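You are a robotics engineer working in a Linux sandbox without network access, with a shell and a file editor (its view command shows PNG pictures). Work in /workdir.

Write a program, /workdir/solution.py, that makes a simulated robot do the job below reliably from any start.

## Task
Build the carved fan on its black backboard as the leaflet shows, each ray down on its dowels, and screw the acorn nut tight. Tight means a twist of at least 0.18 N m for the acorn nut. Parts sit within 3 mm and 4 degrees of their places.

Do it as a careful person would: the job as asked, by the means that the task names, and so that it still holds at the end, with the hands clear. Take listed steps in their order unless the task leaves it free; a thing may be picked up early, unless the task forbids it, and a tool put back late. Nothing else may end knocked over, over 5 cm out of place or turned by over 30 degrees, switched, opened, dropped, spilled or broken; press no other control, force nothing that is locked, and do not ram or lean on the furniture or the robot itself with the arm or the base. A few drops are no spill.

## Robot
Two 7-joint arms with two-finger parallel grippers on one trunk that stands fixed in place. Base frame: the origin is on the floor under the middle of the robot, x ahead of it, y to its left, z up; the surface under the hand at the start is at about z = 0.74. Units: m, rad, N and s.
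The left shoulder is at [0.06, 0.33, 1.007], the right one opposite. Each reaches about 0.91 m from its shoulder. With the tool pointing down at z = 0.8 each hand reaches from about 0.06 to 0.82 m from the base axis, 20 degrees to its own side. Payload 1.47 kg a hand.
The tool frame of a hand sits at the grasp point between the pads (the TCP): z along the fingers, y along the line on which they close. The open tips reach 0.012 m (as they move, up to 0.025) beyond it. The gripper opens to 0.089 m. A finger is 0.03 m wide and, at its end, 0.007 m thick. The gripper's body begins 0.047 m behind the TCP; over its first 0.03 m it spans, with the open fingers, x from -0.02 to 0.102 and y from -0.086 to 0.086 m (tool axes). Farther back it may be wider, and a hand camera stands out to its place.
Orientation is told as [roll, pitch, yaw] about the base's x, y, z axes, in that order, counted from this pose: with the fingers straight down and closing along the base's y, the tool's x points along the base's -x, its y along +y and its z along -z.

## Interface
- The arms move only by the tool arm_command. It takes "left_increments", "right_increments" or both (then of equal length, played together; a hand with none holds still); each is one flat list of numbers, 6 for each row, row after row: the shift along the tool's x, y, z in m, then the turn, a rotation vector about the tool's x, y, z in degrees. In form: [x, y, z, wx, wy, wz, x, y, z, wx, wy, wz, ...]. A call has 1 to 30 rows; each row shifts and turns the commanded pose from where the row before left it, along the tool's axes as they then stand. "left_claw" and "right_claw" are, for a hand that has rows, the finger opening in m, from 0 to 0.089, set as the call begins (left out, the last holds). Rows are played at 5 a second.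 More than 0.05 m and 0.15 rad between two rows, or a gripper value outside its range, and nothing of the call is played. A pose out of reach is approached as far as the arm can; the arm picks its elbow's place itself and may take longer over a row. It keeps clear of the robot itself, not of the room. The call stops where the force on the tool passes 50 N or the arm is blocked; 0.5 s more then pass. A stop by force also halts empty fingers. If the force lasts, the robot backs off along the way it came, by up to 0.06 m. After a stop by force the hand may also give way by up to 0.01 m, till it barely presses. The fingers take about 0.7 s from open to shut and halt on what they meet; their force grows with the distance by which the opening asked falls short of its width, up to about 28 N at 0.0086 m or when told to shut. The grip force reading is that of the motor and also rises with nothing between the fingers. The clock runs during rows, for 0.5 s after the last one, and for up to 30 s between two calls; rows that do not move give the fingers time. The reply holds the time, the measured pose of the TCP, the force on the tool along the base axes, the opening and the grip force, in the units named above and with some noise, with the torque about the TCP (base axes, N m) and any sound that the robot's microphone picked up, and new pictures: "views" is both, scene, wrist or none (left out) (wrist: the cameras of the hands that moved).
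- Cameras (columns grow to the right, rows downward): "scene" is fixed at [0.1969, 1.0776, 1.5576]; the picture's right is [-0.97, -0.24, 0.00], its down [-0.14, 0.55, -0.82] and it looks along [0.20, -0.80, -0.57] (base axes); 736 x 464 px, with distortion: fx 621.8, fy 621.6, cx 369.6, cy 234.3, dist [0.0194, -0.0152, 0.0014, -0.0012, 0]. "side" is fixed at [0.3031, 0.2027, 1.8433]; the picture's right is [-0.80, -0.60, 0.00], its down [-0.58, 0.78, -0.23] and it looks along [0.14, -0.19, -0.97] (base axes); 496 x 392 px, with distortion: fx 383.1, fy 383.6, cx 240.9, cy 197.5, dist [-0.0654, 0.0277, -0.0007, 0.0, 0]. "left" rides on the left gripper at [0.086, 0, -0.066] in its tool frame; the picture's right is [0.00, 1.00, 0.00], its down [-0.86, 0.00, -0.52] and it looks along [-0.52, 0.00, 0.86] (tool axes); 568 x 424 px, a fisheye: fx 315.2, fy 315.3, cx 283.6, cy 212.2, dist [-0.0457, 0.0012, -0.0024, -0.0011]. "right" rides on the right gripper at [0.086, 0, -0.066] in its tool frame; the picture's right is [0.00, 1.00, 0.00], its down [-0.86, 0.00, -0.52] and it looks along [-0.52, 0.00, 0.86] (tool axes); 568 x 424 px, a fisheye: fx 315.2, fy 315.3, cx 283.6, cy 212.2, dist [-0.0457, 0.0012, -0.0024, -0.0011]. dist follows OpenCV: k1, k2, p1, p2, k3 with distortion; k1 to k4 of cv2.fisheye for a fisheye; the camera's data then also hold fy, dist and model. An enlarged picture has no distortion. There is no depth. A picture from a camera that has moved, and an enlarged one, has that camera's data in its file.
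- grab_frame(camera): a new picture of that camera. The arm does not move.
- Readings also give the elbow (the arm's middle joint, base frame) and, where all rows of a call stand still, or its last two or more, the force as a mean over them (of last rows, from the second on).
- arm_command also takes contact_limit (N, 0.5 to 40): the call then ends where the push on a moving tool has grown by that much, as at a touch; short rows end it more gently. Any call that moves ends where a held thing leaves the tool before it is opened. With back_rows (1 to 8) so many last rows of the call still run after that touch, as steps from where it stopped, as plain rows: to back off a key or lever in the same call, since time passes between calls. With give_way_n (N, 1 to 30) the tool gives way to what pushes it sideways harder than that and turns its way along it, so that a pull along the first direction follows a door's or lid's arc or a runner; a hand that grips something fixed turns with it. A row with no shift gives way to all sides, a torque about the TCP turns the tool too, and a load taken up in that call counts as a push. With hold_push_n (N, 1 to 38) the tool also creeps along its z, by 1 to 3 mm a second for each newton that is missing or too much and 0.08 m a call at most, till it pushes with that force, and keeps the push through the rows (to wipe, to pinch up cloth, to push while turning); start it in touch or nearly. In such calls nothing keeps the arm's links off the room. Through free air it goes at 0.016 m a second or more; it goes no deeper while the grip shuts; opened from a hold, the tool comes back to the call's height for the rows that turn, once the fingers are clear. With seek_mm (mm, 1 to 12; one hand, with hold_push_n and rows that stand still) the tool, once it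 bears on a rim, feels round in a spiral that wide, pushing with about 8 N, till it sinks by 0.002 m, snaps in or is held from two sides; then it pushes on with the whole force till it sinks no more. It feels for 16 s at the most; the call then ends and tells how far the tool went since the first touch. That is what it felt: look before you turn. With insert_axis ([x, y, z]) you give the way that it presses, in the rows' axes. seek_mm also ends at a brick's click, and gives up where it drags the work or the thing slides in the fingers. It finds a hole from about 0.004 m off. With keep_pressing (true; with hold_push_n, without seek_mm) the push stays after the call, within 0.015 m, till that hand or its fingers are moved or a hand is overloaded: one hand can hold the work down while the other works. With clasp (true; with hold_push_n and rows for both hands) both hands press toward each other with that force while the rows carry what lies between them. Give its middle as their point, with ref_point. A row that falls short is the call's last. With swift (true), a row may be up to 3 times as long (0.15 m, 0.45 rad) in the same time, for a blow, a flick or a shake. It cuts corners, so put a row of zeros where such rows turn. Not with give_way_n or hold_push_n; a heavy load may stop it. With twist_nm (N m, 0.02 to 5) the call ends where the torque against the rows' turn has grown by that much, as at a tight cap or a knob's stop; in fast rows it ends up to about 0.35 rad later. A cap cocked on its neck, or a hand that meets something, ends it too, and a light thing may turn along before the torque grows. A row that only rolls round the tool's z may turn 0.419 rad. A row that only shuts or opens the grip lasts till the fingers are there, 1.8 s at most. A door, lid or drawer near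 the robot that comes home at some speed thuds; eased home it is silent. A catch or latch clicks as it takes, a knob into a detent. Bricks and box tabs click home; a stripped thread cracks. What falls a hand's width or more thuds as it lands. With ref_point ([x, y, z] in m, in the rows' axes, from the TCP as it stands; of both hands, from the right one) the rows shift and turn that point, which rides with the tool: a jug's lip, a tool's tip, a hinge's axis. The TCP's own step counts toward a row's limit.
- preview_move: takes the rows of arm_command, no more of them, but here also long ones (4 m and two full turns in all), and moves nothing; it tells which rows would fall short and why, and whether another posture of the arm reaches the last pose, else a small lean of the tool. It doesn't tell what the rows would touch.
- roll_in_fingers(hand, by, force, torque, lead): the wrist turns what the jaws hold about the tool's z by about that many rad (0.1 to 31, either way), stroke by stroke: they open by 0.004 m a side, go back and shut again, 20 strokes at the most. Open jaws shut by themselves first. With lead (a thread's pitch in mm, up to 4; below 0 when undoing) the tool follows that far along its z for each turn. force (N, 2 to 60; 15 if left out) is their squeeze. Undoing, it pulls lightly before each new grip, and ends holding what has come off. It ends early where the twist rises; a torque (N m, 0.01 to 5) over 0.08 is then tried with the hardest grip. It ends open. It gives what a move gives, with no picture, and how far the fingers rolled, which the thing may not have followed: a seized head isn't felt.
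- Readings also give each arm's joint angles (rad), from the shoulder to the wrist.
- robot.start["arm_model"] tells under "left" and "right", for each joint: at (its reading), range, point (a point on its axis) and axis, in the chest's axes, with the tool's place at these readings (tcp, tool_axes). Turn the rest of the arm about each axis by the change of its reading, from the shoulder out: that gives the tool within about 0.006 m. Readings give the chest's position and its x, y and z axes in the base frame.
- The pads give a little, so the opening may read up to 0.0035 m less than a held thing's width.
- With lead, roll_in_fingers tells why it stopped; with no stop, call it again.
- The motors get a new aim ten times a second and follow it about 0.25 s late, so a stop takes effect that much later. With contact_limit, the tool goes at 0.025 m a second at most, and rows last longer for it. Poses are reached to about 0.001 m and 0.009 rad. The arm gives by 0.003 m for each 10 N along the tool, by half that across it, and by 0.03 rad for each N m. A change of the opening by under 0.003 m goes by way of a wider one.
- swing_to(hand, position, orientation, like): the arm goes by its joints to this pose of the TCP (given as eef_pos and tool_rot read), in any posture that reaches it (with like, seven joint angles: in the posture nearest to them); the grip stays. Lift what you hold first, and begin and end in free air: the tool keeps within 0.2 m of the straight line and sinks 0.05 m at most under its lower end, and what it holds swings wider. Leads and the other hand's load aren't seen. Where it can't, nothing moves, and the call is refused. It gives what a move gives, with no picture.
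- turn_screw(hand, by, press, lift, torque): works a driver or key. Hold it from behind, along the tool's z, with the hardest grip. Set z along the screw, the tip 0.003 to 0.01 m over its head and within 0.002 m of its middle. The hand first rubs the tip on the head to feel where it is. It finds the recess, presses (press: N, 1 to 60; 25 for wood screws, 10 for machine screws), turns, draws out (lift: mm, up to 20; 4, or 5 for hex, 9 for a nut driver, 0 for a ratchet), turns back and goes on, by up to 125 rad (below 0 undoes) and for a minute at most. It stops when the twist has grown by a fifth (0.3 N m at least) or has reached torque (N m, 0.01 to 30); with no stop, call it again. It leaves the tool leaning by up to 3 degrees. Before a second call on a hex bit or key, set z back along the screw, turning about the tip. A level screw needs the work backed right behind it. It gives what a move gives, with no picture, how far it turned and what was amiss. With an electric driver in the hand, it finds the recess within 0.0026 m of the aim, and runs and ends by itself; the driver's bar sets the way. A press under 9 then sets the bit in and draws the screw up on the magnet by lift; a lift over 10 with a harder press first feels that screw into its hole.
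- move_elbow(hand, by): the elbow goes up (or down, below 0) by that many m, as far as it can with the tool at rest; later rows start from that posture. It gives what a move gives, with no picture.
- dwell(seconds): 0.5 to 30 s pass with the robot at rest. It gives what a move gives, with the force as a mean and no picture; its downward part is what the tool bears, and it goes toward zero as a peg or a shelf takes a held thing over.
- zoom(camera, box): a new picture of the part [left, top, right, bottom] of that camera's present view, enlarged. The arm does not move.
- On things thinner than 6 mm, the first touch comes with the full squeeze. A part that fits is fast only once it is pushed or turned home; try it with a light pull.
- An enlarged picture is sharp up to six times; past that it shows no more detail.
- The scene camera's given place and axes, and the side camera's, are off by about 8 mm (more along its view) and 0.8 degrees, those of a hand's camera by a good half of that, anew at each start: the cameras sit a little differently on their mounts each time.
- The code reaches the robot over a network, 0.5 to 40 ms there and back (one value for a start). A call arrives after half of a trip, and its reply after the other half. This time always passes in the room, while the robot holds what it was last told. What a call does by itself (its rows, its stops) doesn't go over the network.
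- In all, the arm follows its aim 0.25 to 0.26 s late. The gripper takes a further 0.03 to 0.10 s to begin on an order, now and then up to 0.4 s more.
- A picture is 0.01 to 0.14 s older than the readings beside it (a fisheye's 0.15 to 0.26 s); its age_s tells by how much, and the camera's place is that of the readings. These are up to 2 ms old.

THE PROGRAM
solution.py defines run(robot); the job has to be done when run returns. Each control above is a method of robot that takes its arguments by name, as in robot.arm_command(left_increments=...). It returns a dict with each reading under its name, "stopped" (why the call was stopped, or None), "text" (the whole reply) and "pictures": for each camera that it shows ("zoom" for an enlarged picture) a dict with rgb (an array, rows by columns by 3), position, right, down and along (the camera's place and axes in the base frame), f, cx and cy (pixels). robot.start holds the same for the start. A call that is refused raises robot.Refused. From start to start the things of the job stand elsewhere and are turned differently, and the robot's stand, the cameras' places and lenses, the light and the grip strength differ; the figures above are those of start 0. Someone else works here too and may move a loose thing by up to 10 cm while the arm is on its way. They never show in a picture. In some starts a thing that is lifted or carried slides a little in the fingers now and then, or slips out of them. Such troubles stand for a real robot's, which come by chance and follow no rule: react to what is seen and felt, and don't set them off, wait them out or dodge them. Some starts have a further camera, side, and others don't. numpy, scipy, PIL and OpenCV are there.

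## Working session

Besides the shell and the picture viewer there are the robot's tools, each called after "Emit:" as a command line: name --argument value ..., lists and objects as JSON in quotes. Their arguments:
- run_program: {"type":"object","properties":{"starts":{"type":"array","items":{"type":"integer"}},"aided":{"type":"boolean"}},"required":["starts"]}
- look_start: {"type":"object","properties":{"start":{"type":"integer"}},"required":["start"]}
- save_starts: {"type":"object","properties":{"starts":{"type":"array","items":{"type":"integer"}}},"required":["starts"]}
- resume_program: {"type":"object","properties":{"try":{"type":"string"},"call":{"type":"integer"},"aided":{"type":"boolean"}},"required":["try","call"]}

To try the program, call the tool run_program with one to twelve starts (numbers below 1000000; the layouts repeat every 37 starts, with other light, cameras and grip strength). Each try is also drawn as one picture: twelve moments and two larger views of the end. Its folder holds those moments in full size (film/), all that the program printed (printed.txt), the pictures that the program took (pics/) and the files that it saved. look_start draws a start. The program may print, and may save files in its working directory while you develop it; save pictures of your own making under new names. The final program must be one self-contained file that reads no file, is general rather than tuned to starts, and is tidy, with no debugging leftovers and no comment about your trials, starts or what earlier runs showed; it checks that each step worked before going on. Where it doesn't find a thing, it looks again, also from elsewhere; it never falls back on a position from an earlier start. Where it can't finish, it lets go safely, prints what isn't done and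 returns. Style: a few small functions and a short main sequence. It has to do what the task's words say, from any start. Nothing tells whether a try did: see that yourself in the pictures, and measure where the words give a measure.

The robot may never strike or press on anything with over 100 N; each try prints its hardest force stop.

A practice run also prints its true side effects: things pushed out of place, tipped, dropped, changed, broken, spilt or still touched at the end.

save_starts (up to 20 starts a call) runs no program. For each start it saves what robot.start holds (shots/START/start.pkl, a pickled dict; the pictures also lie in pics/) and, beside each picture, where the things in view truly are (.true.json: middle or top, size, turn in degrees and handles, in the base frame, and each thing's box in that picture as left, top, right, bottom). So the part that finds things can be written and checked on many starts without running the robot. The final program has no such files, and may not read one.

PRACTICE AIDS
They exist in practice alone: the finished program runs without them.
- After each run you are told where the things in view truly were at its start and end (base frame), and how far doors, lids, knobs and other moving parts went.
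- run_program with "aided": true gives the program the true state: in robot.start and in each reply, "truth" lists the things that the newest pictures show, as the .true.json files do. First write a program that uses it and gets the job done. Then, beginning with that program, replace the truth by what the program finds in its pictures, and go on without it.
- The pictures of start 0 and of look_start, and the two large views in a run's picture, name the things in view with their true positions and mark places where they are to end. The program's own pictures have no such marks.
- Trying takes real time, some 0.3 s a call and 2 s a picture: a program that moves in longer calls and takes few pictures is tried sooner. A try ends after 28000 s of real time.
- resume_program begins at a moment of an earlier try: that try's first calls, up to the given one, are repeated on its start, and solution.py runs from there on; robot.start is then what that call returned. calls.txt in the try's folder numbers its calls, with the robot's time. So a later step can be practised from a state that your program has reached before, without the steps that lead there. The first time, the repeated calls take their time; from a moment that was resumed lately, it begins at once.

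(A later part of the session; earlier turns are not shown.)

Emit:
run_program --starts '[14,16,17,19,20]'

```text
start 14: the program ran to its end; ended at 1030 s after 357 calls; force stops 0; side effects: none; picture: runs/023_start14/film.png
truly, at the start (base frame, m): half-round backboard middle [0.709, 0.08, 0.774], turned -90.0 degrees; shortest walnut ray middle [0.733, 0.277, 0.756], turned 0.0 degrees; short walnut ray middle [0.847, 0.421, 0.753], turned 177.0 degrees; long walnut ray middle [0.578, 0.325, 0.756], turned 179.0 degrees; longest walnut ray middle [0.594, 0.46, 0.756], turned 0.0 degrees; long walnut ray middle [0.587, 0.399, 0.756], turned 0.0 degrees; short walnut ray middle [0.58, 0.277, 0.756], turned 0.0 degrees; shortest walnut ray middle [0.75, 0.333, 0.756], turned -3.0 degrees; short lime ray middle [0.835, -0.165, 0.747], turned -51.0 degrees; middle cherry ray middle [0.571, -0.117, 0.756], turned 0.0 degrees; long lime ray middle [0.617, -0.35, 0.754], turned -77.0 degrees; long lime ray middle [0.578, -0.241, 0.756], turned 0.0 degrees; middle cherry ray middle [0.512, -0.35, 0.754], turned -108.0 degrees; short lime ray middle [0.704, -0.117, 0.756], turned 0.0 degrees; half-round hub middle [0.714, -0.225, 0.755], turned 166.0 degrees; acorn nut middle [0.538, -0.167, 0.765], turned 24.0 degrees
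truly, at the end (base frame, m): half-round backboard middle [0.709, 0.08, 0.774], turned -90.0 degrees; shortest walnut ray middle [0.637, -0.01, 0.767], turned -78.0 degrees; short walnut ray middle [0.679, 0.002, 0.767], turned -52.0 degrees; long walnut ray middle [0.714, 0.127, 0.767], turned 26.0 degrees; longest walnut ray middle [0.732, 0.08, 0.767], turned 0.0 degrees; long walnut ray middle [0.714, 0.034, 0.767], turned -26.0 degrees; short walnut ray middle [0.679, 0.159, 0.767], turned 52.0 degrees; shortest walnut ray middle [0.637, 0.171, 0.767], turned 78.0 degrees; short lime ray middle [0.654, 0.003, 0.781], turned -64.0 degrees; middle cherry ray middle [0.69, 0.022, 0.781], turned -39.0 degrees; long lime ray middle [0.715, 0.103, 0.781], turned 13.0 degrees; long lime ray middle [0.715, 0.058, 0.781], turned -13.0 degrees; middle cherry ray middle [0.69, 0.139, 0.781], turned 39.0 degrees; short lime ray middle [0.654, 0.159, 0.781], turned 65.0 degrees; half-round hub middle [0.64, 0.081, 0.794], turned -90.0 degrees; acorn nut middle [0.637, 0.08, 0.817], turned 50.0 degrees
real 1701 cpu 273

start 16: the program ran to its end; ended at 1073 s after 394 calls; force stops 0; side effects: none; picture: runs/023_start16/film.png
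truly, at the start (base frame, m): half-round backboard middle [0.66, -0.07, 0.774], turned -90.0 degrees; shortest walnut ray middle [0.599, 0.129, 0.756], turned -14.0 degrees; short walnut ray middle [0.758, 0.253, 0.756], turned -165.0 degrees; long walnut ray middle [0.469, 0.089, 0.755], turned -60.0 degrees; longest walnut ray middle [0.544, 0.31, 0.756], turned 0.0 degrees; long walnut ray middle [0.537, 0.249, 0.756], turned 0.0 degrees; short walnut ray middle [0.47, -0.124, 0.747], turned 86.0 degrees; shortest walnut ray middle [0.683, 0.188, 0.756], turned 0.0 degrees; short lime ray middle [0.493, -0.334, 0.756], turned -2.0 degrees; middle cherry ray middle [0.521, -0.267, 0.756], turned 0.0 degrees; long lime ray middle [0.511, -0.491, 0.753], turned -11.0 degrees; long lime ray middle [0.528, -0.391, 0.756], turned 0.0 degrees; middle cherry ray middle [0.635, -0.463, 0.756], turned -83.0 degrees; short lime ray middle [0.665, -0.3, 0.756], turned -136.0 degrees; half-round hub middle [0.698, -0.422, 0.755], turned -90.0 degrees; acorn nut middle [0.776, -0.268, 0.756], turned -9.0 degrees
truly, at the end (base frame, m): half-round backboard middle [0.657, -0.07, 0.774], turned -90.0 degrees; shortest walnut ray middle [0.585, -0.161, 0.767], turned -78.0 degrees; short walnut ray middle [0.628, 0.009, 0.767], turned 52.0 degrees; long walnut ray middle [0.662, -0.117, 0.767], turned -26.0 degrees; longest walnut ray middle [0.679, -0.07, 0.767], turned 0.0 degrees; long walnut ray middle [0.661, -0.024, 0.767], turned 26.0 degrees; short walnut ray middle [0.628, -0.149, 0.767], turned -52.0 degrees; shortest walnut ray middle [0.585, 0.021, 0.767], turned 78.0 degrees; short lime ray middle [0.602, 0.008, 0.781], turned 65.0 degrees; middle cherry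 ray middle [0.638, -0.011, 0.781], turned 39.0 degrees; long lime ray middle [0.663, -0.092, 0.781], turned -13.0 degrees; long lime ray middle [0.662, -0.048, 0.781], turned 13.0 degrees; middle cherry ray middle [0.638, -0.129, 0.781], turned -39.0 degrees; short lime ray middle [0.602, -0.148, 0.781], turned -65.0 degrees; half-round hub middle [0.587, -0.07, 0.794], turned -90.0 degrees; acorn nut middle [0.585, -0.07, 0.817], turned 128.0 degrees
real 1750 cpu 240

start 17: the program ran to its end; ended at 1186 s after 430 calls; force stops 0; side effects: none; picture: runs/023_start17/film.png
truly, at the start (base frame, m): half-round backboard middle [0.709, 0.08, 0.774], turned -90.0 degrees; shortest walnut ray middle [0.733, 0.277, 0.756], turned 0.0 degrees; short walnut ray middle [0.818, 0.401, 0.756], turned 174.0 degrees; long walnut ray middle [0.587, 0.338, 0.756], turned 0.0 degrees; longest walnut ray middle [0.594, 0.46, 0.756], turned 0.0 degrees; long walnut ray middle [0.587, 0.399, 0.756], turned 0.0 degrees; short walnut ray middle [0.58, 0.277, 0.756], turned 0.0 degrees; shortest walnut ray middle [0.526, 0.174, 0.747], turned -145.0 degrees; short lime ray middle [0.66, -0.396, 0.747], turned -164.0 degrees; middle cherry ray middle [0.524, -0.107, 0.756], turned 100.0 degrees; long lime ray middle [0.507, -0.34, 0.755], turned 69.0 degrees; long lime ray middle [0.629, -0.279, 0.756], turned 78.0 degrees; middle cherry ray middle [0.672, -0.176, 0.756], turned -178.0 degrees; short lime ray middle [0.796, -0.122, 0.754], turned -175.0 degrees; half-round hub middle [0.806, -0.268, 0.753], turned 9.0 degrees; acorn nut middle [0.708, -0.301, 0.765], turned 71.0 degrees
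truly, at the end (base frame, m): half-round backboard middle [0.706, 0.079, 0.774], turned -89.0 degrees; shortest walnut ray middle [0.635, -0.012, 0.767], turned -77.0 degrees; short walnut ray middle [0.678, 0.0, 0.767], turned -52.0 degrees; long walnut ray middle [0.711, 0.126, 0.767], turned 27.0 degrees; longest walnut ray middle [0.729, 0.08, 0.767], turned 1.0 degrees; long walnut ray middle [0.712, 0.032, 0.767], turned -25.0 degrees; short walnut ray middle [0.676, 0.157, 0.767], turned 53.0 degrees; shortest walnut ray middle [0.633, 0.169, 0.767], turned 78.0 degrees; short lime ray middle [0.651, 0.156, 0.781], turned 65.0 degrees; middle cherry ray middle [0.687, 0.138, 0.781], turned 40.0 degrees; long lime ray middle [0.713, 0.056, 0.781], turned -12.0 degrees; long lime ray middle [0.713, 0.102, 0.781], turned 14.0 degrees; middle cherry ray middle [0.688, 0.02, 0.781], turned -39.0 degrees; short lime ray middle [0.652, 0.001, 0.781], turned -64.0 degrees; half-round hub middle [0.637, 0.078, 0.794], turned -90.0 degrees; acorn nut middle [0.635, 0.078, 0.817], turned 71.0 degrees
real 1858 cpu 286

start 19: the program ran to its end; ended at 966 s after 363 calls; force stops 0; side effects: none; picture: runs/023_start19/film.png
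truly, at the start (base frame, m): half-round backboard middle [0.609, 0.08, 0.774], turned -90.0 degrees; shortest walnut ray middle [0.684, 0.28, 0.756], turned -175.0 degrees; short walnut ray middle [0.695, 0.452, 0.756], turned -154.0 degrees; long walnut ray middle [0.487, 0.338, 0.756], turned 0.0 degrees; longest walnut ray middle [0.494, 0.46, 0.756], turned 0.0 degrees; long walnut ray middle [0.487, 0.399, 0.756], turned 0.0 degrees; short walnut ray middle [0.48, 0.277, 0.756], turned 0.0 degrees; shortest walnut ray middle [0.421, 0.179, 0.747], turned 85.0 degrees; short lime ray middle [0.639, -0.194, 0.756], turned 4.0 degrees; middle cherry ray middle [0.383, -0.08, 0.747], turned 78.0 degrees; long lime ray middle [0.5, -0.369, 0.752], turned -40.0 degrees; long lime ray middle [0.503, -0.26, 0.756], turned 22.0 degrees; middle cherry ray middle [0.465, -0.184, 0.756], turned -1.0 degrees; short lime ray middle [0.6, -0.125, 0.756], turned -1.0 degrees; half-round hub middle [0.722, -0.28, 0.751], turned 5.0 degrees; acorn nut middle [0.755, -0.142, 0.756], turned -45.0 degrees
truly, at the end (base frame, m): half-round backboard middle [0.608, 0.08, 0.774], turned -90.0 degrees; shortest walnut ray middle [0.536, 0.171, 0.767], turned 78.0 degrees; short walnut ray middle [0.579, 0.001, 0.767], turned -52.0 degrees; long walnut ray middle [0.613, 0.033, 0.767], turned -26.0 degrees; longest walnut ray middle [0.631, 0.08, 0.767], turned 0.0 degrees; long walnut ray middle [0.614, 0.127, 0.767], turned 26.0 degrees; short walnut ray middle [0.579, 0.159, 0.767], turned 52.0 degrees; shortest walnut ray middle [0.536, -0.012, 0.767], turned -78.0 degrees; short lime ray middle [0.553, 0.002, 0.781], turned -66.0 degrees; middle cherry ray middle [0.589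, 0.022, 0.781], turned -39.0 degrees; long lime ray middle [0.615, 0.103, 0.781], turned 13.0 degrees; long lime ray middle [0.615, 0.057, 0.781], turned -13.0 degrees; middle cherry ray middle [0.59, 0.139, 0.781], turned 40.0 degrees; short lime ray middle [0.554, 0.158, 0.781], turned 65.0 degrees; half-round hub middle [0.539, 0.08, 0.794], turned -90.0 degrees; acorn nut middle [0.537, 0.08, 0.817], turned 138.0 degrees
real 1618 cpu 190

start 20: the program ran to its end; ended at 813 s after 322 calls; force stops 0; side effects: none; picture: runs/023_start20/film.png
truly, at the start (base frame, m): half-round backboard middle [0.71, -0.02, 0.774], turned -90.0 degrees; shortest walnut ray middle [0.733, 0.177, 0.756], turned 0.0 degrees; short walnut ray middle [0.74, 0.299, 0.756], turned 0.0 degrees; long walnut ray middle [0.587, 0.238, 0.756], turned 0.0 degrees; longest walnut ray middle [0.569, 0.182, 0.756], turned 178.0 degrees; long walnut ray middle [0.587, 0.299, 0.756], turned 0.0 degrees; short walnut ray middle [0.543, 0.046, 0.747], turned -108.0 degrees; shortest walnut ray middle [0.733, 0.238, 0.756], turned 0.0 degrees; short lime ray middle [0.702, -0.283, 0.756], turned 2.0 degrees; middle cherry ray middle [0.567, -0.227, 0.756], turned 2.0 degrees; long lime ray middle [0.633, -0.436, 0.756], turned 6.0 degrees; long lime ray middle [0.579, -0.35, 0.756], turned 2.0 degrees; middle cherry ray middle [0.569, -0.288, 0.756], turned 2.0 degrees; short lime ray middle [0.7, -0.221, 0.756], turned 2.0 degrees; half-round hub middle [0.829, -0.287, 0.746], turned -66.0 degrees; acorn nut middle [0.551, -0.161, 0.756], turned -142.0 degrees
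truly, at the end (base frame, m): half-round backboard middle [0.71, -0.02, 0.774], turned -90.0 degrees; shortest walnut ray middle [0.638, -0.111, 0.767], turned -78.0 degrees; short walnut ray middle [0.68, 0.059, 0.767], turned 52.0 degrees; long walnut ray middle [0.715, 0.027, 0.767], turned 26.0 degrees; longest walnut ray middle [0.732, -0.02, 0.767], turned 0.0 degrees; long walnut ray middle [0.715, -0.067, 0.767], turned -26.0 degrees; short walnut ray middle [0.68, -0.099, 0.767], turned -52.0 degrees; shortest walnut ray middle [0.638, 0.072, 0.767], turned 78.0 degrees; short lime ray middle [0.655, -0.097, 0.781], turned -65.0 degrees; middle cherry ray middle [0.69, -0.078, 0.781], turned -40.0 degrees; long lime ray middle [0.716, -0.042, 0.781], turned -13.0 degrees; long lime ray middle [0.716, 0.003, 0.781], turned 13.0 degrees; middle cherry ray middle [0.691, 0.039, 0.781], turned 39.0 degrees; short lime ray middle [0.654, 0.059, 0.781], turned 65.0 degrees; half-round hub middle [0.829, -0.287, 0.746], turned -66.0 degrees; acorn nut middle [0.551, -0.161, 0.756], turned -142.0 degrees
Stopped: 0.09594338951507816 is not a number from 0 to 0.089. Not in place: hub, acorn nut.
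real 1292 cpu 260
```

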